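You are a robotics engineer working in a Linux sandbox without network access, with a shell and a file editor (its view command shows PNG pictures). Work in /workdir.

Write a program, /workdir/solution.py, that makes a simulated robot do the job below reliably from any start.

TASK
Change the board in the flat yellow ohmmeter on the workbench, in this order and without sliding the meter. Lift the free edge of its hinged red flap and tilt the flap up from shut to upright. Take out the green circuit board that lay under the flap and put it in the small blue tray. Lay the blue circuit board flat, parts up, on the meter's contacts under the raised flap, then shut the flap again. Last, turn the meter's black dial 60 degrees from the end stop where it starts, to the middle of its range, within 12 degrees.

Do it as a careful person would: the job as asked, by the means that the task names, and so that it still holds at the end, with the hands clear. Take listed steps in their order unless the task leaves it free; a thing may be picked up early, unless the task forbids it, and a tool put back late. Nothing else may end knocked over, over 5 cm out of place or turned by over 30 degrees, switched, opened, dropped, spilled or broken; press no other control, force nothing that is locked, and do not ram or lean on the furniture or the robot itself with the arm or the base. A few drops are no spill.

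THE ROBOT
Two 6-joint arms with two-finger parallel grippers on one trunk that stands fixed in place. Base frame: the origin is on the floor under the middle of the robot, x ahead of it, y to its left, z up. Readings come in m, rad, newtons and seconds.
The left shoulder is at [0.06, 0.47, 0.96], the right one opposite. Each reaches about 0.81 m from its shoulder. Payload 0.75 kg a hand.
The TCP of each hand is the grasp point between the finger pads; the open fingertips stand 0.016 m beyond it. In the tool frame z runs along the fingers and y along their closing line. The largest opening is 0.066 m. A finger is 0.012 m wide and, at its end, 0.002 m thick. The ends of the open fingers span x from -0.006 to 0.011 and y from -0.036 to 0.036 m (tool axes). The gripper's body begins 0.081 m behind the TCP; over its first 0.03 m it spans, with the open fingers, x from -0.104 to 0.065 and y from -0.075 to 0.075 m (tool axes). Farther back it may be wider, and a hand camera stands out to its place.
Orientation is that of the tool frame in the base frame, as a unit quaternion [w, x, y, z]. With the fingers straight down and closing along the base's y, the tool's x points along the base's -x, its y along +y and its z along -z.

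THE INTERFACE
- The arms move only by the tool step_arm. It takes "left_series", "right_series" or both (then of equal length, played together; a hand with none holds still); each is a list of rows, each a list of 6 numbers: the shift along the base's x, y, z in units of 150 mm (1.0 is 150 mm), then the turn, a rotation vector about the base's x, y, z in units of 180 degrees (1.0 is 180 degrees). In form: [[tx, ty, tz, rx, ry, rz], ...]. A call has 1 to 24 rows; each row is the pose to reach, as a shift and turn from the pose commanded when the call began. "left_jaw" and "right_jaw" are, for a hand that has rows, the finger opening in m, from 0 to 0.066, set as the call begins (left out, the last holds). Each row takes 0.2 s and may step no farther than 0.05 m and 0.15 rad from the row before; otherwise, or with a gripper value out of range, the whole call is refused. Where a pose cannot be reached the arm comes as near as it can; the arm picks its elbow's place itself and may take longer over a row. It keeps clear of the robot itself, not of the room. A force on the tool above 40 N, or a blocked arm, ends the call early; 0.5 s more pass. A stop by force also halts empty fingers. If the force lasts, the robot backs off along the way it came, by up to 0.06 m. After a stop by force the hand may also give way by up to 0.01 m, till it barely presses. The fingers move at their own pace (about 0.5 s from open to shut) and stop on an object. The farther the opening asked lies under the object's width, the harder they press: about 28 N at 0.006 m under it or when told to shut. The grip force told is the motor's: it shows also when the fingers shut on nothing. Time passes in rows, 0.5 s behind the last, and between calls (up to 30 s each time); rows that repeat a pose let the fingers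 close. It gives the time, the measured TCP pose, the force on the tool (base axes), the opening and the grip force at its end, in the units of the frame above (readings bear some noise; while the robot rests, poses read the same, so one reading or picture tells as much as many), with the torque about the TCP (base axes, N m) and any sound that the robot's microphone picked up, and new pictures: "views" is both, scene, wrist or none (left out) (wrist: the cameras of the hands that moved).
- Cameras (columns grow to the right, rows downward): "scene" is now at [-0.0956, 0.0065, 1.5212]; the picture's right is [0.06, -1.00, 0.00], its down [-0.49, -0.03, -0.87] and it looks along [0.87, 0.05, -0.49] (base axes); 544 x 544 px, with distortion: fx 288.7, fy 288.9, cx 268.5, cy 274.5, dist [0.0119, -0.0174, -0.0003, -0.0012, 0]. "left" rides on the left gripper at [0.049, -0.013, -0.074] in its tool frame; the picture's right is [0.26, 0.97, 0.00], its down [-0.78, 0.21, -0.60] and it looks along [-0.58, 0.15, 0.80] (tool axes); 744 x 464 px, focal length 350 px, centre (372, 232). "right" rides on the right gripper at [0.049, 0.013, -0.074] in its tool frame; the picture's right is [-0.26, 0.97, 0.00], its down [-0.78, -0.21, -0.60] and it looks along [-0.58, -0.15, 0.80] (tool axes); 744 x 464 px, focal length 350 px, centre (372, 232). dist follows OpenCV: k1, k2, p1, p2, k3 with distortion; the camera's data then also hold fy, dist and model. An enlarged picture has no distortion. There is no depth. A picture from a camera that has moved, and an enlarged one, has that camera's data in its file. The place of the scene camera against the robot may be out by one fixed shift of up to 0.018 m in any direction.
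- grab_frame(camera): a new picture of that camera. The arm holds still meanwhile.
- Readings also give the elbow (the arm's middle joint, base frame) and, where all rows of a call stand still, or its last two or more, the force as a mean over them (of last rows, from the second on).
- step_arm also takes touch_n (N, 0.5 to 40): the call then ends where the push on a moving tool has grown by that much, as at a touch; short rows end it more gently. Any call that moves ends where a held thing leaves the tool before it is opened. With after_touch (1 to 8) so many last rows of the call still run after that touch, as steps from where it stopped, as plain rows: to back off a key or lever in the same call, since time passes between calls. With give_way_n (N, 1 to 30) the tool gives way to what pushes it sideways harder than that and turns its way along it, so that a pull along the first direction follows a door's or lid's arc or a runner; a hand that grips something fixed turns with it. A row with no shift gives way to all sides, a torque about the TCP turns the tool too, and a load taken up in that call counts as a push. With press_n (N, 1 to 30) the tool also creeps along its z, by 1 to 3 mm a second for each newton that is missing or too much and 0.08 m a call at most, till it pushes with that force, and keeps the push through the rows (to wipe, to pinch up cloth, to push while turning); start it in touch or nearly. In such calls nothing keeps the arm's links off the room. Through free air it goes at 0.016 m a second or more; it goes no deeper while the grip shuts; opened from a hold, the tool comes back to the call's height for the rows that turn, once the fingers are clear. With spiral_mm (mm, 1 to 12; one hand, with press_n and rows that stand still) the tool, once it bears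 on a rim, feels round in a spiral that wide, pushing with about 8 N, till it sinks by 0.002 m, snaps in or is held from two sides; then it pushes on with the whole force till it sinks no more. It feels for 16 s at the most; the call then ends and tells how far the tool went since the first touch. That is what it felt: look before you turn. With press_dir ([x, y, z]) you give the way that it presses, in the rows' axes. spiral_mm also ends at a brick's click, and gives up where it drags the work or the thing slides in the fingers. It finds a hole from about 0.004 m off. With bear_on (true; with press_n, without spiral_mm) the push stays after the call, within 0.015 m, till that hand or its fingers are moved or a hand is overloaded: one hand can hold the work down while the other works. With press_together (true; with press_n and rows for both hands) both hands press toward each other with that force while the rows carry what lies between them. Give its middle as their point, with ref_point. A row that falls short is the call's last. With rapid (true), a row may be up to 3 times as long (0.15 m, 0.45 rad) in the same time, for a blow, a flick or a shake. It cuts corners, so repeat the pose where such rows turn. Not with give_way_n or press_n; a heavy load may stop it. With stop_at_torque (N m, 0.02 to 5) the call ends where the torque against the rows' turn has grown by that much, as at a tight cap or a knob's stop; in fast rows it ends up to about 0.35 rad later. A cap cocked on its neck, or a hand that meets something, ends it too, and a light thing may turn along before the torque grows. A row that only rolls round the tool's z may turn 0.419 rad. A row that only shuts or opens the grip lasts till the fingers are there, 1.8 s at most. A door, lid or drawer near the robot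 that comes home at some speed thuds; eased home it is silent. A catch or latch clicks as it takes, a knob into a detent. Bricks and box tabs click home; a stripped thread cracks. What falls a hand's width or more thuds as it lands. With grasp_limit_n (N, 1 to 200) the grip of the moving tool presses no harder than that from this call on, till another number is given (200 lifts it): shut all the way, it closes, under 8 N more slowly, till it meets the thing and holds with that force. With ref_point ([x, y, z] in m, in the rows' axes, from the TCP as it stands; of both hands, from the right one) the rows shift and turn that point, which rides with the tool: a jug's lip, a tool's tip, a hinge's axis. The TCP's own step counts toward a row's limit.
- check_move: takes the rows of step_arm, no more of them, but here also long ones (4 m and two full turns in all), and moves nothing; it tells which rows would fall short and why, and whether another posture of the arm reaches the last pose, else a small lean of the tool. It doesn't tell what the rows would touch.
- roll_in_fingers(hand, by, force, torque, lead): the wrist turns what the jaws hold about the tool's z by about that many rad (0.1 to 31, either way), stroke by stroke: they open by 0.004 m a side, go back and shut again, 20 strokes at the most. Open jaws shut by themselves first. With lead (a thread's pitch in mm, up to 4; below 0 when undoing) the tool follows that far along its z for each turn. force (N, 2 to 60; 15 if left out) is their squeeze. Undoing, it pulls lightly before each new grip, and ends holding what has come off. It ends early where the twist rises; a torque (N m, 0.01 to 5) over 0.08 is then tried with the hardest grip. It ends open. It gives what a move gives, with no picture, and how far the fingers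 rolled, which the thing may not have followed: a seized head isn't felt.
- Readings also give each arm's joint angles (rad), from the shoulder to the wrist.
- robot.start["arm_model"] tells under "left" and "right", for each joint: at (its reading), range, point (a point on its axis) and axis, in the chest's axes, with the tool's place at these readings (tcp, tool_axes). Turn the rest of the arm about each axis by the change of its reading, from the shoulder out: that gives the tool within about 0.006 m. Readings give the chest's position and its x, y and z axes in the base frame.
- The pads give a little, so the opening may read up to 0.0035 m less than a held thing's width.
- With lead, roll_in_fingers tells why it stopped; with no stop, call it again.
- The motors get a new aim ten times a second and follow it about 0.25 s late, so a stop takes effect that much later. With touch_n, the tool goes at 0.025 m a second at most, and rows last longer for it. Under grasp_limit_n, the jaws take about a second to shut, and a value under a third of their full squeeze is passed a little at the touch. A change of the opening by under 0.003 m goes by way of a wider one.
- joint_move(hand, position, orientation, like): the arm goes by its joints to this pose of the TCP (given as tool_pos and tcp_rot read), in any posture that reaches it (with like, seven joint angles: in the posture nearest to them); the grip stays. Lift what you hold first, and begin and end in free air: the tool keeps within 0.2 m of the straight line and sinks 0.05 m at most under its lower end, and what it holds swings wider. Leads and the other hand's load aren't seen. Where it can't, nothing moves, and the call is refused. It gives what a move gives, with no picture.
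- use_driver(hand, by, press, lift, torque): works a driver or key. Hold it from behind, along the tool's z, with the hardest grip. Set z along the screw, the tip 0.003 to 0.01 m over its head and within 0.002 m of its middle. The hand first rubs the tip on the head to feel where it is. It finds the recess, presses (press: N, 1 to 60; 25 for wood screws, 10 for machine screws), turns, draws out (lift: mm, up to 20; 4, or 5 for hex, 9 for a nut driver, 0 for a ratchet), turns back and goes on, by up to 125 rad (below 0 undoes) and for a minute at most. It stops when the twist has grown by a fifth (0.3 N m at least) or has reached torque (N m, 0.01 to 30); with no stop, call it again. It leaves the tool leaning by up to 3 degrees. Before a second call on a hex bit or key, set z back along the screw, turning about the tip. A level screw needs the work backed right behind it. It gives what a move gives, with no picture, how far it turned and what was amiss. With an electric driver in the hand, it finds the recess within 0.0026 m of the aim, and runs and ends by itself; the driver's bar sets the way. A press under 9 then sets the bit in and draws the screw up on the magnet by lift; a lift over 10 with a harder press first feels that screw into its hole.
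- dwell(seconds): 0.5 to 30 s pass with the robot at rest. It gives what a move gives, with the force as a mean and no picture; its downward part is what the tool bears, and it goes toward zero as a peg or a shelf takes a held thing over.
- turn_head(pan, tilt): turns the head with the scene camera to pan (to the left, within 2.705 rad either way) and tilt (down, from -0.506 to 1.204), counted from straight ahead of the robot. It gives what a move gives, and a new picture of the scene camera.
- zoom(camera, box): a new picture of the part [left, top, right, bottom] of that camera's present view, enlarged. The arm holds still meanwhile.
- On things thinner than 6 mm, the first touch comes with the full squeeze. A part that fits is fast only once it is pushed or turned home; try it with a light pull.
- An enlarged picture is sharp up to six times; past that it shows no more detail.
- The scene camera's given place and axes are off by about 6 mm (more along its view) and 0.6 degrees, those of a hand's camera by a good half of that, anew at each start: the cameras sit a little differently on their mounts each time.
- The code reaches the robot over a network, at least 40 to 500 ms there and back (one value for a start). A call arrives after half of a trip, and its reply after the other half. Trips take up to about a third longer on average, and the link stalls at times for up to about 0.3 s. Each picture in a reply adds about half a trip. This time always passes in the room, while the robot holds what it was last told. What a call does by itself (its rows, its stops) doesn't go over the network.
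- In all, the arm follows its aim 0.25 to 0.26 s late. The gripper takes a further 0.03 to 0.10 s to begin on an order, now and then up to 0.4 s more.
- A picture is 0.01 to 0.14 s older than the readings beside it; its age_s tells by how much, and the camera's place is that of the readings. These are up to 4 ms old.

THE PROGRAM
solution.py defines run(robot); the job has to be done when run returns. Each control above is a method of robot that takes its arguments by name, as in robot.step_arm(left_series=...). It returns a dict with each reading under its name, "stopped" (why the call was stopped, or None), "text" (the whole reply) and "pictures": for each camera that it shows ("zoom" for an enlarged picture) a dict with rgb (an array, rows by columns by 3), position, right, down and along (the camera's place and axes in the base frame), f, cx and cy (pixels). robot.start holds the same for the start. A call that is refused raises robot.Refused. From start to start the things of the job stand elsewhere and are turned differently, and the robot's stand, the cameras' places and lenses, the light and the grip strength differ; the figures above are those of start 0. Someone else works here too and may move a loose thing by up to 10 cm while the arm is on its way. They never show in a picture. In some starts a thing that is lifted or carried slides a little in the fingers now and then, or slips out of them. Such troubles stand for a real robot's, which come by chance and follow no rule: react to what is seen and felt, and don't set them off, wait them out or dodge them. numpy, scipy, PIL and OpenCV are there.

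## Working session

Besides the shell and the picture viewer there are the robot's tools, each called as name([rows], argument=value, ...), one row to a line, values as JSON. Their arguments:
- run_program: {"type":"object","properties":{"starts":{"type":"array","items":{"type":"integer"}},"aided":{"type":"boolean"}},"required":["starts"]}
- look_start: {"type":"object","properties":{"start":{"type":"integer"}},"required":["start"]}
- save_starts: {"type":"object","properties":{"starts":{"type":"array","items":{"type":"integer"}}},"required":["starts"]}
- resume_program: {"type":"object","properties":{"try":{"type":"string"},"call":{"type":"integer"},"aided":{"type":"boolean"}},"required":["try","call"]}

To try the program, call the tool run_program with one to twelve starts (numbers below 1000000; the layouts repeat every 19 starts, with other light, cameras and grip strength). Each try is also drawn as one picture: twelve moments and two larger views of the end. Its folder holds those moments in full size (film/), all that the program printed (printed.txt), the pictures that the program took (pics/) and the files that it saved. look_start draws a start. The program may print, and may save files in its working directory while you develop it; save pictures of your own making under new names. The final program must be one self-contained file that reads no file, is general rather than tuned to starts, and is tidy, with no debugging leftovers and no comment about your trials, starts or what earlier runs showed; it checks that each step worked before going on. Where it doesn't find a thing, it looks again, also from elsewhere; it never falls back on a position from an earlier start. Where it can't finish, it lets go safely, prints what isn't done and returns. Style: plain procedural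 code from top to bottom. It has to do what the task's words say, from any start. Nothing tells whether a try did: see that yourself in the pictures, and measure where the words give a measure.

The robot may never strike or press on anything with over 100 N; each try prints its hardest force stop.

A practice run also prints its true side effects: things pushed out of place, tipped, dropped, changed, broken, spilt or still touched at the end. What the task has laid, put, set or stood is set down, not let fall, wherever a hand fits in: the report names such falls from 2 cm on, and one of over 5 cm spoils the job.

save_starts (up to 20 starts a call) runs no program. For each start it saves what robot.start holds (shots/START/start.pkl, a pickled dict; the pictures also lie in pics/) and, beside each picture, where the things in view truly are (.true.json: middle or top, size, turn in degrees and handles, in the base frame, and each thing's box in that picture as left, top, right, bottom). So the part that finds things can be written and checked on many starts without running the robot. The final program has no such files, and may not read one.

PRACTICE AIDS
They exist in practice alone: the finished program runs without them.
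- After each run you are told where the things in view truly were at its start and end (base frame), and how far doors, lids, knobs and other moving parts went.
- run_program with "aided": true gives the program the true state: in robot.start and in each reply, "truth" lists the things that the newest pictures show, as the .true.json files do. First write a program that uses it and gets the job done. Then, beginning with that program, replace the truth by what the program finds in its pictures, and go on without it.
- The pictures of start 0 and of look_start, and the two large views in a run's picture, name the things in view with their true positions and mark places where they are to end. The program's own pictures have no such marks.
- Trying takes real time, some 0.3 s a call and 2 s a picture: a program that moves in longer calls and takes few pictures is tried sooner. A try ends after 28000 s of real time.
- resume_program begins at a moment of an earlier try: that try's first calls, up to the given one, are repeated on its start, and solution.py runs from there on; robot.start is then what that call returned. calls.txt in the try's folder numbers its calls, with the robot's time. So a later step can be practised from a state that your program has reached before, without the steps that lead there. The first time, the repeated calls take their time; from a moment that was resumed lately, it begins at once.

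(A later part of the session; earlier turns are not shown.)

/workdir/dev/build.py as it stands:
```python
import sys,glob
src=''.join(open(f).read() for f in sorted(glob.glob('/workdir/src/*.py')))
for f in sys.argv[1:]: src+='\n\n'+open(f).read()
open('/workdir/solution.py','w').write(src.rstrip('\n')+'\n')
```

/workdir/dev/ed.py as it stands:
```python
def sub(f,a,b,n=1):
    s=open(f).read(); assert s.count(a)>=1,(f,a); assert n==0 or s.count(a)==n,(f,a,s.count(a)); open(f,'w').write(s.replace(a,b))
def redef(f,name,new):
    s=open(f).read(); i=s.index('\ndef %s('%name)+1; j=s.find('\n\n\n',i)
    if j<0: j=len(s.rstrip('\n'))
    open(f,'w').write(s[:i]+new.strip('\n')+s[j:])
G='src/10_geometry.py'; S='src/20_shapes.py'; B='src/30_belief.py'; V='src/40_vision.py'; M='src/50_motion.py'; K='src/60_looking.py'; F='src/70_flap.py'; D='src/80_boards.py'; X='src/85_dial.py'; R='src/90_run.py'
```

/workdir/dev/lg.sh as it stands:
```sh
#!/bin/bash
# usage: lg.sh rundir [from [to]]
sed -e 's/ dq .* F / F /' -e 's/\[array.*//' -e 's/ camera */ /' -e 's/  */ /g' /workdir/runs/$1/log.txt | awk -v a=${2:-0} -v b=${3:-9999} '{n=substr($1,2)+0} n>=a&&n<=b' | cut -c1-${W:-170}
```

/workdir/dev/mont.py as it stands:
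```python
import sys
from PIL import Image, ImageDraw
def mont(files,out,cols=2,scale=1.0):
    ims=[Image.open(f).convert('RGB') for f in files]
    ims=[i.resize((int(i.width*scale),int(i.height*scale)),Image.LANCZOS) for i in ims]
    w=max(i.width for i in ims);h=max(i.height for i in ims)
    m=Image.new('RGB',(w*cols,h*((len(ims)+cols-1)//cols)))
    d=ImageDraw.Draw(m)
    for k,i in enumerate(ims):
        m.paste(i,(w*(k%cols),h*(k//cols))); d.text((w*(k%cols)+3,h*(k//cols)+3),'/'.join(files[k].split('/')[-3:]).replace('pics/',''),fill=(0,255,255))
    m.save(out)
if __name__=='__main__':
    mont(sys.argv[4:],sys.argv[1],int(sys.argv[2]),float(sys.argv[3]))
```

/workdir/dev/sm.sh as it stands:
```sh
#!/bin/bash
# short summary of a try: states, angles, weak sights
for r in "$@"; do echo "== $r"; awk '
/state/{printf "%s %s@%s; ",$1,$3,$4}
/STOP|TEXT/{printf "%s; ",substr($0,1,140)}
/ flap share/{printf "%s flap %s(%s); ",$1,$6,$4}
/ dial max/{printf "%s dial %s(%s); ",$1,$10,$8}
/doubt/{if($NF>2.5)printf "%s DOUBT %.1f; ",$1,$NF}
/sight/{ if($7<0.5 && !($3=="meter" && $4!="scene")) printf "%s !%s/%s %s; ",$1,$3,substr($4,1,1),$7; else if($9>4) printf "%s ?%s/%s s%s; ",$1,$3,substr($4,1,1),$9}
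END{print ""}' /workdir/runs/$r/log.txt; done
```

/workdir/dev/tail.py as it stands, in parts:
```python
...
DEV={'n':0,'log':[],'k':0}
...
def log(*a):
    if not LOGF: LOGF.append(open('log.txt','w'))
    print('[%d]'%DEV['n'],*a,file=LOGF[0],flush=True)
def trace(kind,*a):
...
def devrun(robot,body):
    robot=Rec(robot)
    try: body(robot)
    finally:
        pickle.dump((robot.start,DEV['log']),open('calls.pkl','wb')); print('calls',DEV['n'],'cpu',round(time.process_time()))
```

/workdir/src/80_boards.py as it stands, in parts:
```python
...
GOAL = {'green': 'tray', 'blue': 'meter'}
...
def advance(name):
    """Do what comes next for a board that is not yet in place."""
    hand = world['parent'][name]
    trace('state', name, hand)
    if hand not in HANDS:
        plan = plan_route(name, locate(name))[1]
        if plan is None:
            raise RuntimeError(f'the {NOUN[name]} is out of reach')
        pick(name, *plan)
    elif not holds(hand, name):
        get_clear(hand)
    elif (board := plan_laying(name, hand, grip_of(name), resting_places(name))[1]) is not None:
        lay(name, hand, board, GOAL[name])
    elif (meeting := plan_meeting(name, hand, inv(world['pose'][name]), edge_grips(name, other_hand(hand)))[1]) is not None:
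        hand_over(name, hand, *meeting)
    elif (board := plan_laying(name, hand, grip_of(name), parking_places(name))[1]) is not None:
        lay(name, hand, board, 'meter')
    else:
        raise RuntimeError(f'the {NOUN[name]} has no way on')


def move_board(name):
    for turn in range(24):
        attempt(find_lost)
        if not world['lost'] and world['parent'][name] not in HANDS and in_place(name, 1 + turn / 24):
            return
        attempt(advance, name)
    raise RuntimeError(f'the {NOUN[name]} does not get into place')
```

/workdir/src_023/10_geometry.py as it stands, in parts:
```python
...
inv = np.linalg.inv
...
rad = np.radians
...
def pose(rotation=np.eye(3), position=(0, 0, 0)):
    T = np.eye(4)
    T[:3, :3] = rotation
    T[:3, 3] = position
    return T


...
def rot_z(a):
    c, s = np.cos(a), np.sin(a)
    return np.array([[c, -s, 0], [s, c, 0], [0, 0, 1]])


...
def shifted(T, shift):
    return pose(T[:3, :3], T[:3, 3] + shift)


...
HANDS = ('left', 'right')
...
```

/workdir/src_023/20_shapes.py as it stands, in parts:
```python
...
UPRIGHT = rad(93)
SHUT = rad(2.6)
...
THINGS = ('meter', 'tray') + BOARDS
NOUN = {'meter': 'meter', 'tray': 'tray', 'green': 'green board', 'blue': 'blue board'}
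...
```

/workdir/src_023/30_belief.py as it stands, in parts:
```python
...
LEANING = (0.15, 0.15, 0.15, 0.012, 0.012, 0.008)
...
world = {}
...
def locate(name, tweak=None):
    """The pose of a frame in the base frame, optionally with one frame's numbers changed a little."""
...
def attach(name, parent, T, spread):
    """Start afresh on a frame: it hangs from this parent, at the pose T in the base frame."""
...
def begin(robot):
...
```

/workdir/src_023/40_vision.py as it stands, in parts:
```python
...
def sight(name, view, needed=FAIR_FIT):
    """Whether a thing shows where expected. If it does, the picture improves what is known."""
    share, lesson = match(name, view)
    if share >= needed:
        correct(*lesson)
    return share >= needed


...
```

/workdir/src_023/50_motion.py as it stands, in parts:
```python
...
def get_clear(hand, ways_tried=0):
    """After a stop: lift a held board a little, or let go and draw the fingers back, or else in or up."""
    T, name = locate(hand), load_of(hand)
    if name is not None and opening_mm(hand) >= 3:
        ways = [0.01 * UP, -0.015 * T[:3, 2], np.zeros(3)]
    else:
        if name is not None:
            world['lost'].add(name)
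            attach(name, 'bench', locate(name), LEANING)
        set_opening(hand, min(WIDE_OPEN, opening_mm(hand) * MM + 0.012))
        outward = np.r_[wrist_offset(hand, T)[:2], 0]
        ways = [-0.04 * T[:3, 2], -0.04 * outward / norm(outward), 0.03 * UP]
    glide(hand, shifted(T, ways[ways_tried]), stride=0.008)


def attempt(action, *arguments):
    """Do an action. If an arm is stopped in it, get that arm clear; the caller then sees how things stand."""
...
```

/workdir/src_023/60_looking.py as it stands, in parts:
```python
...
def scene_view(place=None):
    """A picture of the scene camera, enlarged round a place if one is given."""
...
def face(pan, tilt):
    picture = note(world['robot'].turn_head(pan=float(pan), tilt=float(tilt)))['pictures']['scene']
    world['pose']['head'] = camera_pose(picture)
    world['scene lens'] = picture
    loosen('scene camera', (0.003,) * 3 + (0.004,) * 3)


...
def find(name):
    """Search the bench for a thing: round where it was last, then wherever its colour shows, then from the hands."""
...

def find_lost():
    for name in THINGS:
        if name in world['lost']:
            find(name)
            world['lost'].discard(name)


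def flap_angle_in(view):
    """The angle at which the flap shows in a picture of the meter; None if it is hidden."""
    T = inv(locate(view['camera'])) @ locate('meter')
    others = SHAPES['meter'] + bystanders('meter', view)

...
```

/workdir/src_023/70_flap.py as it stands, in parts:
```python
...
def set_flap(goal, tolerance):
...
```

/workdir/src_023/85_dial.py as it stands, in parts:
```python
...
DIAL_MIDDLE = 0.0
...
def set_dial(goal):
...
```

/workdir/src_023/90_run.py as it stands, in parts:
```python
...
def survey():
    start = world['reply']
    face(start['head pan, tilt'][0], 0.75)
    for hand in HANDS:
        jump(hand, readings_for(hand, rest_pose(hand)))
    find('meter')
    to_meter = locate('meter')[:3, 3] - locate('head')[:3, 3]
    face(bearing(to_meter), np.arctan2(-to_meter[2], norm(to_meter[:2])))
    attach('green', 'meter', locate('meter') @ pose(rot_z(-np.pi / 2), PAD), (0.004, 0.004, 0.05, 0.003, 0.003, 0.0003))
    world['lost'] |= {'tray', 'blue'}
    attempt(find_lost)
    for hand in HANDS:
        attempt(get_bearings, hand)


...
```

run_program(starts=[120,121,122,123,124,125,126,127,128,129,130,131])

```text
start 120: the program ran to its end; ended at 264 s after 106 calls; force stops 0; side effects: none; picture: runs/023_start120/film.png
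truly, at the start (base frame, m): ohmmeter clamp middle [0.6, -0.111, 0.871], turned to -0.0 degrees (shut 0.0, open 100.0); circuit board middle [0.608, -0.111, 0.84], turned 90.0 degrees; parts tray middle [0.659, 0.231, 0.812], turned 52.0 degrees; circuit board middle [0.686, -0.233, 0.806], turned -115.0 degrees; ohmmeter range dial middle [0.586, -0.016, 0.846], turned to -0.0 degrees (shut 0.0, open 120.0); ohmmeter middle [0.608, -0.061, 0.833], turned -90.0 degrees
truly, at the end (base frame, m): ohmmeter clamp middle [0.6, -0.11, 0.871], turned to -0.0 degrees (shut 0.0, open 100.0); circuit board middle [0.663, 0.227, 0.81], turned 142.0 degrees; parts tray middle [0.659, 0.231, 0.812], turned 52.0 degrees; circuit board middle [0.606, -0.11, 0.84], turned -89.0 degrees; ohmmeter contacts top [0.608, -0.11, 0.834], turned -90.0 degrees; ohmmeter range dial middle [0.585, -0.015, 0.846], turned to 61.5 degrees (shut 0.0, open 120.0)
truly, parts that move: ohmmeter clamp turns from 0 (shut) to 100 (open) degrees: -0 at the start, -0 to 92 on the way, -0 at the end; ohmmeter range dial turns from 0 (shut) to 120 (open) degrees: -0 at the start, -0 to 61.5 on the way, 61.5 at the end; pillar drill chuck guard turns from 0 (shut) to 120 (open) degrees: 0 at the start, 0 to 0 on the way, 0 at the end; pillar drill chuck turns from 0 (shut) to 360 (open) degrees: 0 at the start, 0 to 0 on the way, 0 at the end; pillar drill quill slides from 0 (shut) to 60 (open) mm: -0 at the start, -0 to -0 on the way, -0 at the end; pillar drill feed lever turns from 0 (shut) to 90 (open) degrees: -0 at the start, -0 to -0 on the way, -0 at the end; pillar drill switch turns from 0 (shut) to 50 (open) degrees: -0 at the start, -0 to -0 on the way, -0 at the end; workshop bench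 third drawer slides from 0 (shut) to 330 (open) mm: 0 at the start, 0 to 0 on the way, 0 at the end
The board is changed and the dial is set.
calls 106 cpu 40

start 121: the program ran to its end; ended at 261 s after 114 calls; force stops 0; side effects: none; picture: runs/023_start121/film.png
truly, at the start (base frame, m): ohmmeter clamp middle [0.6, -0.045, 0.871], turned to -0.0 degrees (shut 0.0, open 100.0); circuit board middle [0.608, -0.045, 0.84], turned 90.0 degrees; parts tray middle [0.588, 0.208, 0.812], turned 90.0 degrees; circuit board middle [0.579, -0.165, 0.806], turned 3.0 degrees; ohmmeter range dial middle [0.586, 0.05, 0.846], turned to -0.0 degrees (shut 0.0, open 120.0); battery middle [0.59, -0.215, 0.807], turned -180.0 degrees; ohmmeter middle [0.608, 0.005, 0.833], turned -90.0 degrees
truly, at the end (base frame, m): ohmmeter clamp middle [0.6, -0.045, 0.871], turned to -0.0 degrees (shut 0.0, open 100.0); circuit board middle [0.593, 0.206, 0.81], turned -179.0 degrees; parts tray middle [0.589, 0.209, 0.812], turned 90.0 degrees; circuit board middle [0.607, -0.046, 0.84], turned 90.0 degrees; ohmmeter contacts top [0.608, -0.045, 0.834], turned -91.0 degrees; ohmmeter range dial middle [0.587, 0.05, 0.846], turned to 59.2 degrees (shut 0.0, open 120.0); hand brush middle [0.615, -0.68, 0.839], turned 93.0 degrees
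truly, parts that move: ohmmeter clamp turns from 0 (shut) to 100 (open) degrees: -0 at the start, -0 to 92.8 on the way, -0 at the end; ohmmeter range dial turns from 0 (shut) to 120 (open) degrees: -0 at the start, -0 to 59.2 on the way, 59.2 at the end; pillar drill chuck guard turns from 0 (shut) to 120 (open) degrees: 0 at the start, 0 to 0 on the way, 0 at the end; pillar drill chuck turns from 0 (shut) to 360 (open) degrees: 0 at the start, 0 to 0 on the way, 0 at the end; pillar drill quill slides from 0 (shut) to 60 (open) mm: -0 at the start, -0 to -0 on the way, -0 at the end; pillar drill feed lever turns from 0 (shut) to 90 (open) degrees: -0 at the start, -0 to -0 on the way, -0 at the end; disc sander switch turns from 0 (shut) to 50 (open) degrees: -0 at the start, -0 to -0 on the way, -0 at the end; workshop bench third drawer slides from 0 (shut) to 330 (open) mm: 0 at the start, 0 to 0 on the way, 0 at the end
The board is changed and the dial is set.
calls 114 cpu 43

start 122: the program ran to its end; ended at 319 s after 129 calls; force stops 0; side effects: none; picture: runs/023_start122/film.png
truly, at the start (base frame, m): ohmmeter clamp middle [0.637, -0.16, 0.871], turned to -0.0 degrees (shut 0.0, open 100.0); circuit board middle [0.645, -0.16, 0.84], turned 90.0 degrees; parts tray middle [0.614, 0.212, 0.812], turned 24.0 degrees; circuit board middle [0.592, -0.279, 0.806], turned 173.0 degrees; ohmmeter range dial middle [0.623, -0.065, 0.846], turned to -0.0 degrees (shut 0.0, open 120.0); hand brush middle [0.615, -0.68, 0.839], turned 93.0 degrees
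truly, at the end (base frame, m): ohmmeter clamp middle [0.636, -0.16, 0.871], turned to -0.0 degrees (shut 0.0, open 100.0); circuit board middle [0.611, 0.211, 0.81], turned -155.0 degrees; parts tray middle [0.614, 0.212, 0.812], turned 24.0 degrees; circuit board middle [0.641, -0.159, 0.84], turned 91.0 degrees; ohmmeter range dial middle [0.621, -0.065, 0.846], turned to 61.8 degrees (shut 0.0, open 120.0); hand brush middle [0.615, -0.68, 0.839], turned 93.0 degrees
truly, parts that move: ohmmeter clamp turns from 0 (shut) to 100 (open) degrees: -0 at the start, -0 to 90.9 on the way, -0 at the end; ohmmeter range dial turns from 0 (shut) to 120 (open) degrees: -0 at the start, -0 to 61.8 on the way, 61.8 at the end; pillar drill chuck guard turns from 0 (shut) to 120 (open) degrees: 0 at the start, 0 to 0 on the way, 0 at the end; pillar drill chuck turns from 0 (shut) to 360 (open) degrees: 0 at the start, 0 to 0 on the way, 0 at the end; pillar drill quill slides from 0 (shut) to 60 (open) mm: -0 at the start, -0 to -0 on the way, -0 at the end; pillar drill feed lever turns from 0 (shut) to 90 (open) degrees: -0 at the start, -0 to -0 on the way, -0 at the end; soldering station temperature dial turns from 0 (shut) to 180 (open) degrees: 0 at the start, 0 to 0 on the way, 0 at the end; workshop bench third drawer slides from 0 (shut) to 330 (open) mm: 0 at the start, 0 to 0 on the way, 0 at the end
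The board is changed and the dial is set.
calls 129 cpu 46

start 123: the program ran to its end; ended at 275 s after 120 calls; force stops 0; side effects: none; picture: runs/023_start123/film.png
truly, at the start (base frame, m): ohmmeter clamp middle [0.6, -0.142, 0.871], turned to -0.0 degrees (shut 0.0, open 100.0); circuit board middle [0.608, -0.142, 0.84], turned 90.0 degrees; parts tray middle [0.6, 0.095, 0.812], turned -171.0 degrees; circuit board middle [0.61, -0.243, 0.806], turned 118.0 degrees; ohmmeter range dial middle [0.586, -0.047, 0.846], turned to -0.0 degrees (shut 0.0, open 120.0); battery middle [0.59, -0.312, 0.807], turned 180.0 degrees; ohmmeter middle [0.608, -0.092, 0.833], turned -90.0 degrees; hand brush middle [0.615, -0.63, 0.839], turned 93.0 degrees
truly, at the end (base frame, m): ohmmeter clamp middle [0.6, -0.142, 0.871], turned to -0.0 degrees (shut 0.0, open 100.0); circuit board middle [0.605, 0.088, 0.81], turned 100.0 degrees; parts tray middle [0.6, 0.095, 0.812], turned -171.0 degrees; circuit board middle [0.609, -0.143, 0.84], turned 90.0 degrees; ohmmeter contacts top [0.608, -0.142, 0.834], turned -90.0 degrees; ohmmeter range dial middle [0.585, -0.047, 0.846], turned to 61.3 degrees (shut 0.0, open 120.0); hand brush middle [0.615, -0.63, 0.839], turned 93.0 degrees
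truly, parts that move: ohmmeter clamp turns from 0 (shut) to 100 (open) degrees: -0 at the start, -0 to 93.9 on the way, -0 at the end; ohmmeter range dial turns from 0 (shut) to 120 (open) degrees: -0 at the start, -0 to 61.3 on the way, 61.3 at the end; pillar drill chuck guard turns from 0 (shut) to 120 (open) degrees: 0 at the start, 0 to 0 on the way, 0 at the end; pillar drill chuck turns from 0 (shut) to 360 (open) degrees: 0 at the start, 0 to 0 on the way, 0 at the end; pillar drill quill slides from 0 (shut) to 60 (open) mm: -0 at the start, -0 to -0 on the way, -0 at the end; pillar drill feed lever turns from 0 (shut) to 90 (open) degrees: -0 at the start, -0 to -0 on the way, -0 at the end; workshop bench third drawer slides from 0 (shut) to 330 (open) mm: 0 at the start, 0 to 0 on the way, 0 at the end; soldering station temperature dial turns from 0 (shut) to 180 (open) degrees: 0 at the start, 0 to 0 on the way, 0 at the end
The board is changed and the dial is set.
calls 120 cpu 48

start 124: the program ran to its end; ended at 234 s after 105 calls; force stops 0; side effects: none; picture: runs/023_start124/film.png
truly, at the start (base frame, m): ohmmeter clamp middle [0.6, -0.105, 0.871], turned to -0.0 degrees (shut 0.0, open 100.0); circuit board middle [0.608, -0.105, 0.84], turned 90.0 degrees; parts tray middle [0.641, 0.141, 0.812], turned -93.0 degrees; circuit board middle [0.664, -0.273, 0.806], turned 104.0 degrees; ohmmeter range dial middle [0.586, -0.01, 0.846], turned to -0.0 degrees (shut 0.0, open 120.0); ohmmeter middle [0.608, -0.055, 0.833], turned -90.0 degrees
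truly, at the end (base frame, m): ohmmeter clamp middle [0.6, -0.105, 0.871], turned to -0.0 degrees (shut 0.0, open 100.0); circuit board middle [0.64, 0.137, 0.81], turned 175.0 degrees; parts tray middle [0.639, 0.135, 0.812], turned -93.0 degrees; circuit board middle [0.604, -0.104, 0.84], turned 87.0 degrees; ohmmeter contacts top [0.608, -0.105, 0.834], turned -90.0 degrees; ohmmeter range dial middle [0.585, -0.01, 0.846], turned to 60.7 degrees (shut 0.0, open 120.0)
truly, parts that move: ohmmeter clamp turns from 0 (shut) to 100 (open) degrees: -0 at the start, -0 to 92.2 on the way, -0 at the end; ohmmeter range dial turns from 0 (shut) to 120 (open) degrees: -0 at the start, -0 to 60.7 on the way, 60.7 at the end; pillar drill chuck guard turns from 0 (shut) to 120 (open) degrees: 0 at the start, 0 to 0 on the way, 0 at the end; pillar drill chuck turns from 0 (shut) to 360 (open) degrees: 0 at the start, 0 to 0 on the way, 0 at the end; pillar drill quill slides from 0 (shut) to 60 (open) mm: -0 at the start, -0 to -0 on the way, -0 at the end; pillar drill feed lever turns from 0 (shut) to 90 (open) degrees: -0 at the start, -0 to -0 on the way, -0 at the end; pillar drill switch turns from 0 (shut) to 50 (open) degrees: -0 at the start, -0 to -0 on the way, -0 at the end; workshop bench third drawer slides from 0 (shut) to 330 (open) mm: 0 at the start, 0 to 0 on the way, 0 at the end
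The board is changed and the dial is set.
calls 105 cpu 42

start 125: the program ran to its end; ended at 354 s after 111 calls; force stops 0; side effects: none; picture: runs/023_start125/film.png
truly, at the start (base frame, m): ohmmeter clamp middle [0.6, -0.105, 0.871], turned to -0.0 degrees (shut 0.0, open 100.0); circuit board middle [0.608, -0.105, 0.84], turned 90.0 degrees; parts tray middle [0.604, 0.2, 0.812], turned 59.0 degrees; circuit board middle [0.675, -0.249, 0.806], turned 108.0 degrees; ohmmeter range dial middle [0.586, -0.01, 0.846], turned to -0.0 degrees (shut 0.0, open 120.0); battery middle [0.59, -0.275, 0.807], turned -180.0 degrees; ohmmeter middle [0.608, -0.055, 0.833], turned -90.0 degrees
truly, at the end (base frame, m): ohmmeter clamp middle [0.6, -0.104, 0.871], turned to -0.0 degrees (shut 0.0, open 100.0); circuit board middle [0.601, 0.199, 0.81], turned 149.0 degrees; parts tray middle [0.602, 0.197, 0.812], turned 60.0 degrees; circuit board middle [0.608, -0.105, 0.84], turned 90.0 degrees; ohmmeter contacts top [0.608, -0.104, 0.834], turned -90.0 degrees; ohmmeter range dial middle [0.586, -0.009, 0.846], turned to 61.5 degrees (shut 0.0, open 120.0); hand brush middle [0.615, -0.68, 0.839], turned 93.0 degrees
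truly, parts that move: ohmmeter clamp turns from 0 (shut) to 100 (open) degrees: -0 at the start, -0 to 92.6 on the way, -0 at the end; ohmmeter range dial turns from 0 (shut) to 120 (open) degrees: -0 at the start, -0 to 61.5 on the way, 61.5 at the end; pillar drill chuck guard turns from 0 (shut) to 120 (open) degrees: 0 at the start, 0 to 0 on the way, 0 at the end; pillar drill chuck turns from 0 (shut) to 360 (open) degrees: 0 at the start, 0 to 0 on the way, 0 at the end; pillar drill quill slides from 0 (shut) to 60 (open) mm: -0 at the start, -0 to -0 on the way, -0 at the end; pillar drill feed lever turns from 0 (shut) to 90 (open) degrees: -0 at the start, -0 to -0 on the way, -0 at the end; soldering station temperature dial turns from 0 (shut) to 180 (open) degrees: 0 at the start, 0 to 0 on the way, 0 at the end; workshop bench third drawer slides from 0 (shut) to 330 (open) mm: 0 at the start, 0 to 0 on the way, 0 at the end
The board is changed and the dial is set.
calls 111 cpu 119

start 126: the program ran to its end; ended at 275 s after 130 calls; force stops 0; side effects: none; picture: runs/023_start126/film.png
truly, at the start (base frame, m): ohmmeter clamp middle [0.627, -0.16, 0.871], turned to -0.0 degrees (shut 0.0, open 100.0); circuit board middle [0.635, -0.16, 0.84], turned 90.0 degrees; parts tray middle [0.612, 0.22, 0.812], turned -177.0 degrees; circuit board middle [0.696, -0.276, 0.806], turned 103.0 degrees; ohmmeter range dial middle [0.613, -0.065, 0.846], turned to -0.0 degrees (shut 0.0, open 120.0)
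truly, at the end (base frame, m): ohmmeter clamp middle [0.626, -0.159, 0.871], turned to -0.0 degrees (shut 0.0, open 100.0); circuit board middle [0.611, 0.211, 0.81], turned 94.0 degrees; parts tray middle [0.612, 0.22, 0.812], turned -177.0 degrees; circuit board middle [0.634, -0.159, 0.84], turned 90.0 degrees; ohmmeter contacts top [0.634, -0.159, 0.834], turned -89.0 degrees; ohmmeter range dial middle [0.611, -0.064, 0.846], turned to 61.2 degrees (shut 0.0, open 120.0); hand brush middle [0.615, -0.68, 0.839], turned 93.0 degrees
truly, parts that move: ohmmeter clamp turns from 0 (shut) to 100 (open) degrees: -0 at the start, -0 to 91.9 on the way, -0 at the end; ohmmeter range dial turns from 0 (shut) to 120 (open) degrees: -0 at the start, -0 to 61.2 on the way, 61.2 at the end; pillar drill chuck guard turns from 0 (shut) to 120 (open) degrees: 0 at the start, 0 to 0 on the way, 0 at the end; pillar drill chuck turns from 0 (shut) to 360 (open) degrees: 0 at the start, 0 to 0 on the way, 0 at the end; pillar drill quill slides from 0 (shut) to 60 (open) mm: -0 at the start, -0 to -0 on the way, -0 at the end; pillar drill feed lever turns from 0 (shut) to 90 (open) degrees: -0 at the start, -0 to -0 on the way, -0 at the end; soldering station temperature dial turns from 0 (shut) to 180 (open) degrees: 0 at the start, 0 to 0 on the way, 0 at the end; workshop bench third drawer slides from 0 (shut) to 330 (open) mm: 0 at the start, 0 to 0 on the way, 0 at the end
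The board is changed and the dial is set.
calls 130 cpu 49

start 127: the program ran to its end; ended at 325 s after 124 calls; force stops 0; side effects: none; picture: runs/023_start127/film.png
truly, at the start (base frame, m): ohmmeter clamp middle [0.631, -0.16, 0.871], turned to -0.0 degrees (shut 0.0, open 100.0); circuit board middle [0.639, -0.16, 0.84], turned 90.0 degrees; parts tray middle [0.615, 0.114, 0.812], turned 173.0 degrees; circuit board middle [0.635, -0.271, 0.806], turned 1.0 degrees; ohmmeter range dial middle [0.617, -0.065, 0.846], turned to -0.0 degrees (shut 0.0, open 120.0)
truly, at the end (base frame, m): ohmmeter clamp middle [0.631, -0.16, 0.871], turned to -0.0 degrees (shut 0.0, open 100.0); circuit board middle [0.612, 0.114, 0.81], turned 174.0 degrees; parts tray middle [0.615, 0.114, 0.812], turned 173.0 degrees; circuit board middle [0.639, -0.16, 0.84], turned 91.0 degrees; ohmmeter range dial middle [0.617, -0.065, 0.846], turned to 61.0 degrees (shut 0.0, open 120.0); hand brush middle [0.615, -0.68, 0.839], turned 93.0 degrees
truly, parts that move: ohmmeter clamp turns from 0 (shut) to 100 (open) degrees: -0 at the start, -0 to 92.7 on the way, -0 at the end; ohmmeter range dial turns from 0 (shut) to 120 (open) degrees: -0 at the start, -0 to 61 on the way, 61 at the end; pillar drill chuck guard turns from 0 (shut) to 120 (open) degrees: 0 at the start, 0 to 0 on the way, 0 at the end; pillar drill chuck turns from 0 (shut) to 360 (open) degrees: 0 at the start, 0 to 0 on the way, 0 at the end; pillar drill quill slides from 0 (shut) to 60 (open) mm: -0 at the start, -0 to -0 on the way, -0 at the end; pillar drill feed lever turns from 0 (shut) to 90 (open) degrees: -0 at the start, -0 to -0 on the way, -0 at the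 end; soldering station temperature dial turns from 0 (shut) to 180 (open) degrees: 0 at the start, 0 to 0 on the way, 0 at the end; workshop bench third drawer slides from 0 (shut) to 330 (open) mm: 0 at the start, 0 to 0 on the way, 0 at the end
The board is changed and the dial is set.
calls 124 cpu 78

start 128: the program ran to its end; ended at 311 s after 124 calls; force stops 0; side effects: none; picture: runs/023_start128/film.png
truly, at the start (base frame, m): ohmmeter clamp middle [0.6, -0.129, 0.871], turned to -0.0 degrees (shut 0.0, open 100.0); circuit board middle [0.608, -0.129, 0.84], turned 90.0 degrees; parts tray middle [0.596, 0.098, 0.812], turned 93.0 degrees; circuit board middle [0.652, -0.236, 0.806], turned 0.0 degrees; ohmmeter range dial middle [0.586, -0.034, 0.846], turned to -0.0 degrees (shut 0.0, open 120.0); ohmmeter middle [0.608, -0.079, 0.833], turned -90.0 degrees; battery middle [0.59, -0.299, 0.807], turned 180.0 degrees
truly, at the end (base frame, m): ohmmeter clamp middle [0.6, -0.129, 0.871], turned to -0.0 degrees (shut 0.0, open 100.0); circuit board middle [0.608, 0.096, 0.81], turned -176.0 degrees; parts tray middle [0.596, 0.098, 0.812], turned 93.0 degrees; circuit board middle [0.606, -0.128, 0.84], turned 89.0 degrees; ohmmeter contacts top [0.608, -0.129, 0.834], turned -90.0 degrees; ohmmeter range dial middle [0.586, -0.034, 0.846], turned to 60.7 degrees (shut 0.0, open 120.0)
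truly, parts that move: ohmmeter clamp turns from 0 (shut) to 100 (open) degrees: -0 at the start, -0 to 92.9 on the way, -0 at the end; ohmmeter range dial turns from 0 (shut) to 120 (open) degrees: -0 at the start, -0 to 60.7 on the way, 60.7 at the end; pillar drill chuck guard turns from 0 (shut) to 120 (open) degrees: 0 at the start, 0 to 0 on the way, 0 at the end; pillar drill switch turns from 0 (shut) to 50 (open) degrees: -0 at the start, -0 to -0 on the way, -0 at the end; pillar drill chuck turns from 0 (shut) to 360 (open) degrees: 0 at the start, 0 to 0 on the way, 0 at the end; pillar drill quill slides from 0 (shut) to 60 (open) mm: -0 at the start, -0 to -0 on the way, -0 at the end; disc sander switch turns from 0 (shut) to 50 (open) degrees: -0 at the start, -0 to -0 on the way, -0 at the end; workshop bench second drawer slides from 0 (shut) to 330 (open) mm: 0 at the start, 0 to 0 on the way, 0 at the end
The board is changed and the dial is set.
calls 124 cpu 64

start 129: the program ran to its end; ended at 337 s after 122 calls; force stops 0; side effects: none; picture: runs/023_start129/film.png
truly, at the start (base frame, m): ohmmeter clamp middle [0.6, -0.185, 0.871], turned to -0.0 degrees (shut 0.0, open 100.0); circuit board middle [0.608, -0.185, 0.84], turned 90.0 degrees; parts tray middle [0.677, 0.149, 0.812], turned -174.0 degrees; circuit board middle [0.725, -0.268, 0.806], turned -86.0 degrees; ohmmeter range dial middle [0.586, -0.09, 0.846], turned to -0.0 degrees (shut 0.0, open 120.0); battery middle [0.59, -0.354, 0.807], turned 180.0 degrees; ohmmeter middle [0.608, -0.135, 0.833], turned -90.0 degrees
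truly, at the end (base frame, m): ohmmeter clamp middle [0.6, -0.186, 0.871], turned to -0.0 degrees (shut 0.0, open 100.0); circuit board middle [0.676, 0.146, 0.81], turned -173.0 degrees; parts tray middle [0.677, 0.147, 0.812], turned -173.0 degrees; circuit board middle [0.605, -0.186, 0.84], turned -89.0 degrees; ohmmeter range dial middle [0.585, -0.091, 0.846], turned to 60.1 degrees (shut 0.0, open 120.0)
truly, parts that move: ohmmeter clamp turns from 0 (shut) to 100 (open) degrees: -0 at the start, -0 to 91.9 on the way, -0 at the end; ohmmeter range dial turns from 0 (shut) to 120 (open) degrees: -0 at the start, -0 to 60.1 on the way, 60.1 at the end; pillar drill chuck guard turns from 0 (shut) to 120 (open) degrees: 0 at the start, 0 to 0 on the way, 0 at the end; pillar drill chuck turns from 0 (shut) to 360 (open) degrees: 0 at the start, 0 to 0 on the way, 0 at the end; pillar drill quill slides from 0 (shut) to 60 (open) mm: -0 at the start, -0 to -0 on the way, -0 at the end; pillar drill feed lever turns from 0 (shut) to 90 (open) degrees: -0 at the start, -0 to -0 on the way, -0 at the end; disc sander switch turns from 0 (shut) to 50 (open) degrees: -0 at the start, -0 to -0 on the way, -0 at the end; soldering station temperature dial turns from 0 (shut) to 180 (open) degrees: 0 at the start, 0 to 0 on the way, 0 at the end
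The board is changed and the dial is set.
calls 122 cpu 67

start 130: the program ran to its end; ended at 265 s after 107 calls; force stops 0; side effects: none; picture: runs/023_start130/film.png
truly, at the start (base frame, m): ohmmeter clamp middle [0.6, -0.143, 0.871], turned to -0.0 degrees (shut 0.0, open 100.0); circuit board middle [0.608, -0.143, 0.84], turned 90.0 degrees; parts tray middle [0.615, 0.086, 0.812], turned 20.0 degrees; circuit board middle [0.68, -0.289, 0.806], turned 170.0 degrees; ohmmeter range dial middle [0.586, -0.048, 0.846], turned to -0.0 degrees (shut 0.0, open 120.0); battery middle [0.59, -0.313, 0.807], turned -180.0 degrees; ohmmeter middle [0.608, -0.093, 0.833], turned -90.0 degrees
truly, at the end (base frame, m): ohmmeter clamp middle [0.6, -0.142, 0.871], turned to -0.0 degrees (shut 0.0, open 100.0); circuit board middle [0.616, 0.081, 0.81], turned 107.0 degrees; parts tray middle [0.615, 0.086, 0.812], turned 20.0 degrees; circuit board middle [0.608, -0.143, 0.84], turned -90.0 degrees; ohmmeter contacts top [0.608, -0.142, 0.834], turned -90.0 degrees; ohmmeter range dial middle [0.587, -0.047, 0.846], turned to 59.7 degrees (shut 0.0, open 120.0)
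truly, parts that move: ohmmeter clamp turns from 0 (shut) to 100 (open) degrees: -0 at the start, -0 to 92.6 on the way, -0 at the end; ohmmeter range dial turns from 0 (shut) to 120 (open) degrees: -0 at the start, -0 to 59.7 on the way, 59.7 at the end; pillar drill chuck guard turns from 0 (shut) to 120 (open) degrees: 0 at the start, 0 to 0 on the way, 0 at the end; pillar drill chuck turns from 0 (shut) to 360 (open) degrees: 0 at the start, 0 to 0 on the way, 0 at the end; pillar drill quill slides from 0 (shut) to 60 (open) mm: -0 at the start, -0 to -0 on the way, -0 at the end; disc sander switch turns from 0 (shut) to 50 (open) degrees: -0 at the start, -0 to -0 on the way, -0 at the end; workshop bench second drawer slides from 0 (shut) to 330 (open) mm: 0 at the start, 0 to 0 on the way, 0 at the end; pillar drill feed lever turns from 0 (shut) to 90 (open) degrees: -0 at the start, -0 to -0 on the way, -0 at the end
The board is changed and the dial is set.
calls 107 cpu 87

start 131: the program ran to its end; ended at 239 s after 108 calls; force stops 0; side effects: none; picture: runs/023_start131/film.png
truly, at the start (base frame, m): ohmmeter clamp middle [0.6, -0.112, 0.871], turned to -0.0 degrees (shut 0.0, open 100.0); circuit board middle [0.608, -0.112, 0.84], turned 90.0 degrees; parts tray middle [0.659, 0.113, 0.812], turned -90.0 degrees; circuit board middle [0.691, -0.209, 0.806], turned 13.0 degrees; ohmmeter range dial middle [0.586, -0.017, 0.846], turned to -0.0 degrees (shut 0.0, open 120.0); battery middle [0.59, -0.281, 0.807], turned 180.0 degrees; ohmmeter middle [0.608, -0.062, 0.833], turned -90.0 degrees
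truly, at the end (base frame, m): ohmmeter clamp middle [0.599, -0.111, 0.871], turned to -0.0 degrees (shut 0.0, open 100.0); circuit board middle [0.662, 0.111, 0.81], turned 178.0 degrees; parts tray middle [0.658, 0.113, 0.812], turned -90.0 degrees; circuit board middle [0.604, -0.109, 0.84], turned 91.0 degrees; ohmmeter contacts top [0.608, -0.111, 0.834], turned -90.0 degrees; ohmmeter range dial middle [0.585, -0.016, 0.846], turned to 59.9 degrees (shut 0.0, open 120.0)
truly, parts that move: ohmmeter clamp turns from 0 (shut) to 100 (open) degrees: -0 at the start, -0 to 93 on the way, -0 at the end; ohmmeter range dial turns from 0 (shut) to 120 (open) degrees: -0 at the start, -0 to 59.9 on the way, 59.9 at the end; pillar drill chuck guard turns from 0 (shut) to 120 (open) degrees: 0 at the start, 0 to 0 on the way, 0 at the end; pillar drill chuck turns from 0 (shut) to 360 (open) degrees: 0 at the start, 0 to 0 on the way, 0 at the end; pillar drill quill slides from 0 (shut) to 60 (open) mm: -0 at the start, -0 to -0 on the way, -0 at the end; disc sander switch turns from 0 (shut) to 50 (open) degrees: -0 at the start, -0 to -0 on the way, -0 at the end; workshop bench second drawer slides from 0 (shut) to 330 (open) mm: 0 at the start, 0 to 0 on the way, 0 at the end; disc sander disc turns from 0 (shut) to 360 (open) degrees: -0 at the start, -0 to -0 on the way, -0 at the end
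The board is changed and the dial is set.
calls 108 cpu 41
```

```bash
cd /workdir; dev/sm.sh $(ls runs | grep 023_) | sed -e 's/\[[0-9]*\] \(flap\|dial\) [-0-9.]*([0-9.]*); //g' | cut -c1-520
```

```text
== 023_start120
[28] green@meter; [36] green@right; [48] green@left; [52] ?meter/l s5.2; [57] blue@bench; [65] blue@right; [69] ?meter/r s4.7; 
== 023_start121
[28] green@meter; [36] green@right; [50] green@left; [60] blue@bench; [69] blue@right; 
== 023_start122
[28] green@meter; [36] green@right; [48] green@left; [58] blue@bench; [69] blue@right; 
== 023_start123
[28] green@meter; [36] green@right; [48] green@left; [57] blue@bench; [65] blue@right; 
== 023_start124
[27] green@meter; [35] green@right; [47] green@left; [57] blue@bench; [65] blue@right; 
== 023_start125
[28] green@meter; [31] !right/r 0.39; [36] green@right; [39] !green/r 0.40; [39] green@right; [53] green@left; [62] blue@bench; [71] blue@right; 
== 023_start126
[31] green@meter; [39] green@right; [51] green@left; [60] blue@bench; [68] blue@right; 
== 023_start127
[30] green@meter; [38] green@right; [50] green@left; [60] blue@bench; [68] blue@right; 
== 023_start128
[30] green@meter; [38] green@right; [54] green@left; [59] ?tray/l s5.2; [64] blue@bench; [72] blue@right; 
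== 023_start129
[28] green@meter; [36] green@right; [48] green@left; [58] blue@bench; [66] blue@right; 
== 023_start130
[27] green@meter; [35] green@right; [47] green@left; [56] blue@bench; [64] blue@right; [68] !blue/r 0.47; [71] DOUBT 3.8; 
== 023_start131
[28] green@meter; [36] green@right; [48] green@left; [59] blue@bench; [67] blue@right; 
```

```bash
cd /workdir; W=125 dev/lg.sh 023_start125 33 45; echo; W=125 dev/lg.sh 023_start130 62 76; python3 dev/mont.py /tmp/a.png 3 0.6 runs/023_start125/o037_green_r.jpg runs/023_start125/o039_green_r.jpg runs/023_start125/o040_green_r.jpg runs/023_start130/o065_blue_r.jpg runs/023_start130/o068_blue_r.jpg runs/023_start130/o07[0-2]_meter_r.jpg
```

```text
[33] sight green right share 0.76 surprise 1.7 [ 3.3 0.6 -0.7 -0.1 1. 1.5]
[33] sight meter right share 0.82 surprise 1.1 [ 2.7 0. 0.4 0.4 -0.1 0.5]
[33] doubt right ('green',) 0.728644165779303
[34] move right at [ 617.7 -136.6 851.6] miss [-0.7 -0. -1.3] F [-21.4, -9.7, 2.8] open 0.0225
[36] move right at [ 616. -136.8 861. ] miss [-1.5 -1.2 -2.1] F [-0.2, -0.4, -7.3] open 0.0069
[36] state green right
[37] sight meter right share 0.76 surprise 2.3 [-0.8 2.7 -0.8 -0.2 -1.2 -1.7]
[37] sight green right share 0.80 surprise 1.1 [ -9.1 0.1 -23. -1.1 -1.7 -0.8]
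[38] move right at [582.7 12.4 889.4] miss [ 0. -0.1 0.1] F [-21.4, -17.6, 0.0] open 0.0069
[39] sight meter right share 0.89 surprise 1.8 [ 2.4 -8.6 4.6 -0.5 1.1 2.2]
[39] sight green right share 0.40 surprise 0.8 [ 10.4 -27.8 11.7 -0.1 0. -0.2]
[39] sight green right share 0.82 surprise 3.0 [ 3.3 8.1 212.3 1. -3.9 -1.8]
[39] state green right
[40] sight meter right share 0.90 surprise 1.2 [-0.5 -0.4 0.3 0.1 -0.6 -0.2]
[40] sight green right share 0.80 surprise 0.5 [-0.8 -2.6 -5.9 0.7 -0.7 0. ]
[41] move right at [592.1 31.7 873. ] miss [0.5 0.1 1.1] F [3.0, 1.0, 3.5] open 0.0066
[42] sight meter right share 0.16 surprise 1.9 [ 4.6 -4.5 -2.1 1.8 -0.4 3.8]
[42] sight green right share 0.64 surprise 0.8 [ 3.5 -2.9 -28.2 1. 0.4 0.1]
[43] move left at [567.2 110.5 916.9] miss [ 1.9 0.5 -0.7] F [-24.1, 12.6, -0.4] open 0.0659
[44] sight meter right share 0.46 surprise 1.4 [ 5.9 -3.3 1.1 0.9 1.4 -0.8]
[44] sight green right share 0.67 surprise 0.1 [ 0.7 -1.2 -5.7 0. 0.1 -0. ]
[45] sight left left share 0.67 surprise 0.3 [ 0.8 -0.3 0. 0. -0. 0.1]
[45] sight green left share 0.78 surprise 1.0 [-5.8 -5.9 16. 2. -0.5 -1. ]
[45] sight meter left share 0.61 surprise 1.6 [ 1.2 -5.8 -8.7 0.9 1. 0.2]
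[45] doubt left ('green',) 1.103768866855514

[62] move right at [ 702. -275. 819.4] miss [ 0.9 1.6 -0.7] F [-24.1, -10.8, 4.1] open 0.0222
[64] move right at [ 703. -274.2 830.1] miss [ 0.7 1.1 -2.1] F [8.2, 3.6, -9.0] open 0.0067
[64] state blue right
[65] sight meter right share 0.00 surprise 0.0 [0. 0. 0. 0. 0. 0.]
[65] sight blue right share 0.63 surprise 0.6 [-11.9 -18.1 15.8 -0. -0.4 0.7]
[67] move right at [ 586.4 -117.6 871.6] miss [-2.9 -1.1 -2.9] F [-22.5, -8.8, 0.8] open 0.0066
[68] sight meter right share 0.42 surprise 0.8 [ 4. 10.7 -2.6 -1.2 -0.7 -0.1]
[68] sight blue right share 0.47 surprise 1.0 [ 9.5 13.3 13.2 1.1 -0.4 -0.6]
[69] sight blue scene share 0.65 surprise 0.8 [25.9 -0.4 -8.4 -1.3 -0.2 -2. ]
[70] sight meter right share 0.42 surprise 1.6 [-2.2 8.3 -2.7 -1.5 -1.9 -1. ]
[71] sight meter scene share 0.75 surprise 0.5 [-1.1 0.7 1.3 0.1 -0. -0. ]
[71] doubt right ('meter',) 3.7813280428659732
[72] move right at [ 589.1 -116.6 859. ] miss [ 0.2 -0.3 -1.1] F [-0.3, 0.0, 4.6] open 0.0066
[73] move right at [ 588.6 -116.7 853. ] miss [-0.3 -0.3 -0.1] F [2.2, 1.4, 5.1] open 0.0066
[75] move right at [ 585.8 -148. 895.4] miss [ 1.8 -1.3 2.4] F [19.7, 8.6, -5.6] open 0.0225
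[76] sight meter right share 0.83 surprise 2.1 [ 1.9 12.5 -8.1 -1.4 -2.4 -2.1]
[76] sight blue right share 0.80 surprise 0.6 [ 3.3 5.1 0.5 -0.8 -0.2 -0.1]
[76] doubt right ('meter', 'blue') 0.8366536722167998
[76] meter@bench [604 -88 799] y0 t0 tray@bench [611 90 799] y19 t0 green@tray [612 84 803] y-72 t0 blue@meter [ 604 -139 833
[76] SNAP step3
```

View /tmp/a.png

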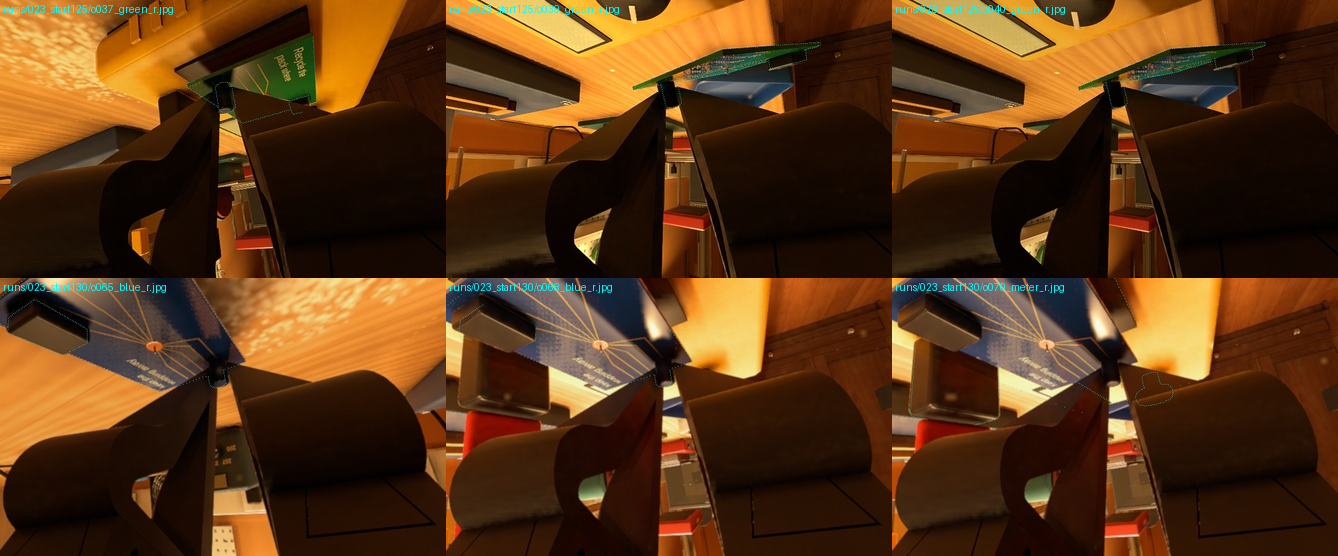

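```bash
cd /workdir; python3 - <<'E'
exec(open('dev/ed.py').read())
redef(K,'find_lost','''
def find_lost():
    """Find the things that were not where expected. If a board has gone from the meter, so may the meter have."""
    if any(world['parent'].get(name) == 'meter' for name in world['lost']):
        if not sight('meter', scene_view(locate('meter')[:3, 3])):
            world['lost'].add('meter')
    for name in THINGS:
        if name in world['lost']:
            find(name)
            world['lost'].discard(name)
''')
sub(D,"""        if plan is None:
            raise RuntimeError(f'the {NOUN[name]} is out of reach')
""","""        if plan is None:
            world['lost'] |= {name, GOAL[name]}
            raise RuntimeError(f'the {NOUN[name]} is out of reach')
""")
sub(R,"""        attach(name, 'bench', locate(name), LEANING)
    if name is not None""","""        attach(name, 'bench', locate(name), LEANING)
        world['lost'].add(name)
    if name is not None""")
redef(R,'run','''
def succeeds(step):
    """Do a step of the job. If it fails in any way, say why, let go and draw the hands back."""
    try:
        step()
        return True
    except Exception as trouble:
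        print(f'Trouble: {trouble}.')
    for hand in HANDS:
        try:
            attempt(let_go, hand)
        except (RuntimeError, world['robot'].Refused) as trouble:
            print(f'The {hand} hand could not be drawn back: {trouble}.')
    return False


def run(robot):
    steps = [('find the things', survey),
             ('raise the flap', lambda: set_flap(UPRIGHT, rad(9))),
             ('put the green board in the tray', lambda: move_board('green')),
             ('lay the blue board on the contacts', lambda: move_board('blue')),
             ('shut the flap', lambda: set_flap(0.0, SHUT)),
             ('turn the dial', lambda: set_dial(DIAL_MIDDLE)),
             ('confirm the result', check_all)]
    begin(robot)
    for number, (_, step) in enumerate(steps):
        if not any(succeeds(step) for _ in range(2)):
            print(f"Not done: {', '.join(words for words, _ in steps[number:])}.")
            return
        trace('done', number)
    print('The board is changed and the dial is set.')
''')
sub(R,"""    start = world['reply']
    face(start['head pan, tilt'][0], 0.75)
""","""    face(world['robot'].start['head pan, tilt'][0], 0.75)
""")
E
cat > dev/moved.py <<'E'
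# dev only: falsifies the believed place of the tray and of the meter, as if someone had moved them
import zlib
FAKE={}
def fake(name):
    rng=FAKE['rng']; a=rng.uniform(0.5*np.pi,1.5*np.pi) if name=='tray' else rng.choice([-1,1])*rng.uniform(1.3,1.8); d=rng.uniform(0.03,0.08)
    T=shifted(locate(name),d*locate('meter')[:3,:3]@[np.cos(a),np.sin(a),0])@pose(rot_z(rng.uniform(-.3,.3)*(1 if name=='tray' else .4)))
    world['pose'][name]=inv(locate(world['parent'][name]))@T; log('FAKE',name,np.degrees(a),d); print('FAKE',DEV['n'],name,round(np.degrees(a)),round(d*1000))
def hook(fn,key,test,name):
    def f(*a):
        if key in FAKE['todo'] and test(*a): FAKE['todo'].discard(key); fake(name)
        return fn(*a)
    return f
advance=hook(advance,'tray',lambda n:n=='green' and world['parent'][n]=='left','tray')
advance=hook(advance,'green',lambda n:n=='green','meter')
advance=hook(advance,'blue',lambda n:n=='blue' and world['parent'][n] in HANDS,'meter')
swing_flap=hook(swing_flap,'up',lambda g:g>0,'meter')
swing_flap=hook(swing_flap,'down',lambda g:g==0,'meter')
stroke_dial=hook(stroke_dial,'dial',lambda t:True,'meter')
body=run
def run(robot):
    rng=FAKE['rng']=np.random.default_rng(zlib.crc32(robot.start['pictures']['scene']['rgb'].tobytes()))
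    FAKE['todo']={'tray',str(rng.choice(['green','green','blue','up','up','down','dial']))}; print(FAKE['todo'])
    devrun(robot,body)
E
python3 dev/build.py dev/tail.py dev/moved.py
```

```text
(no output)
```

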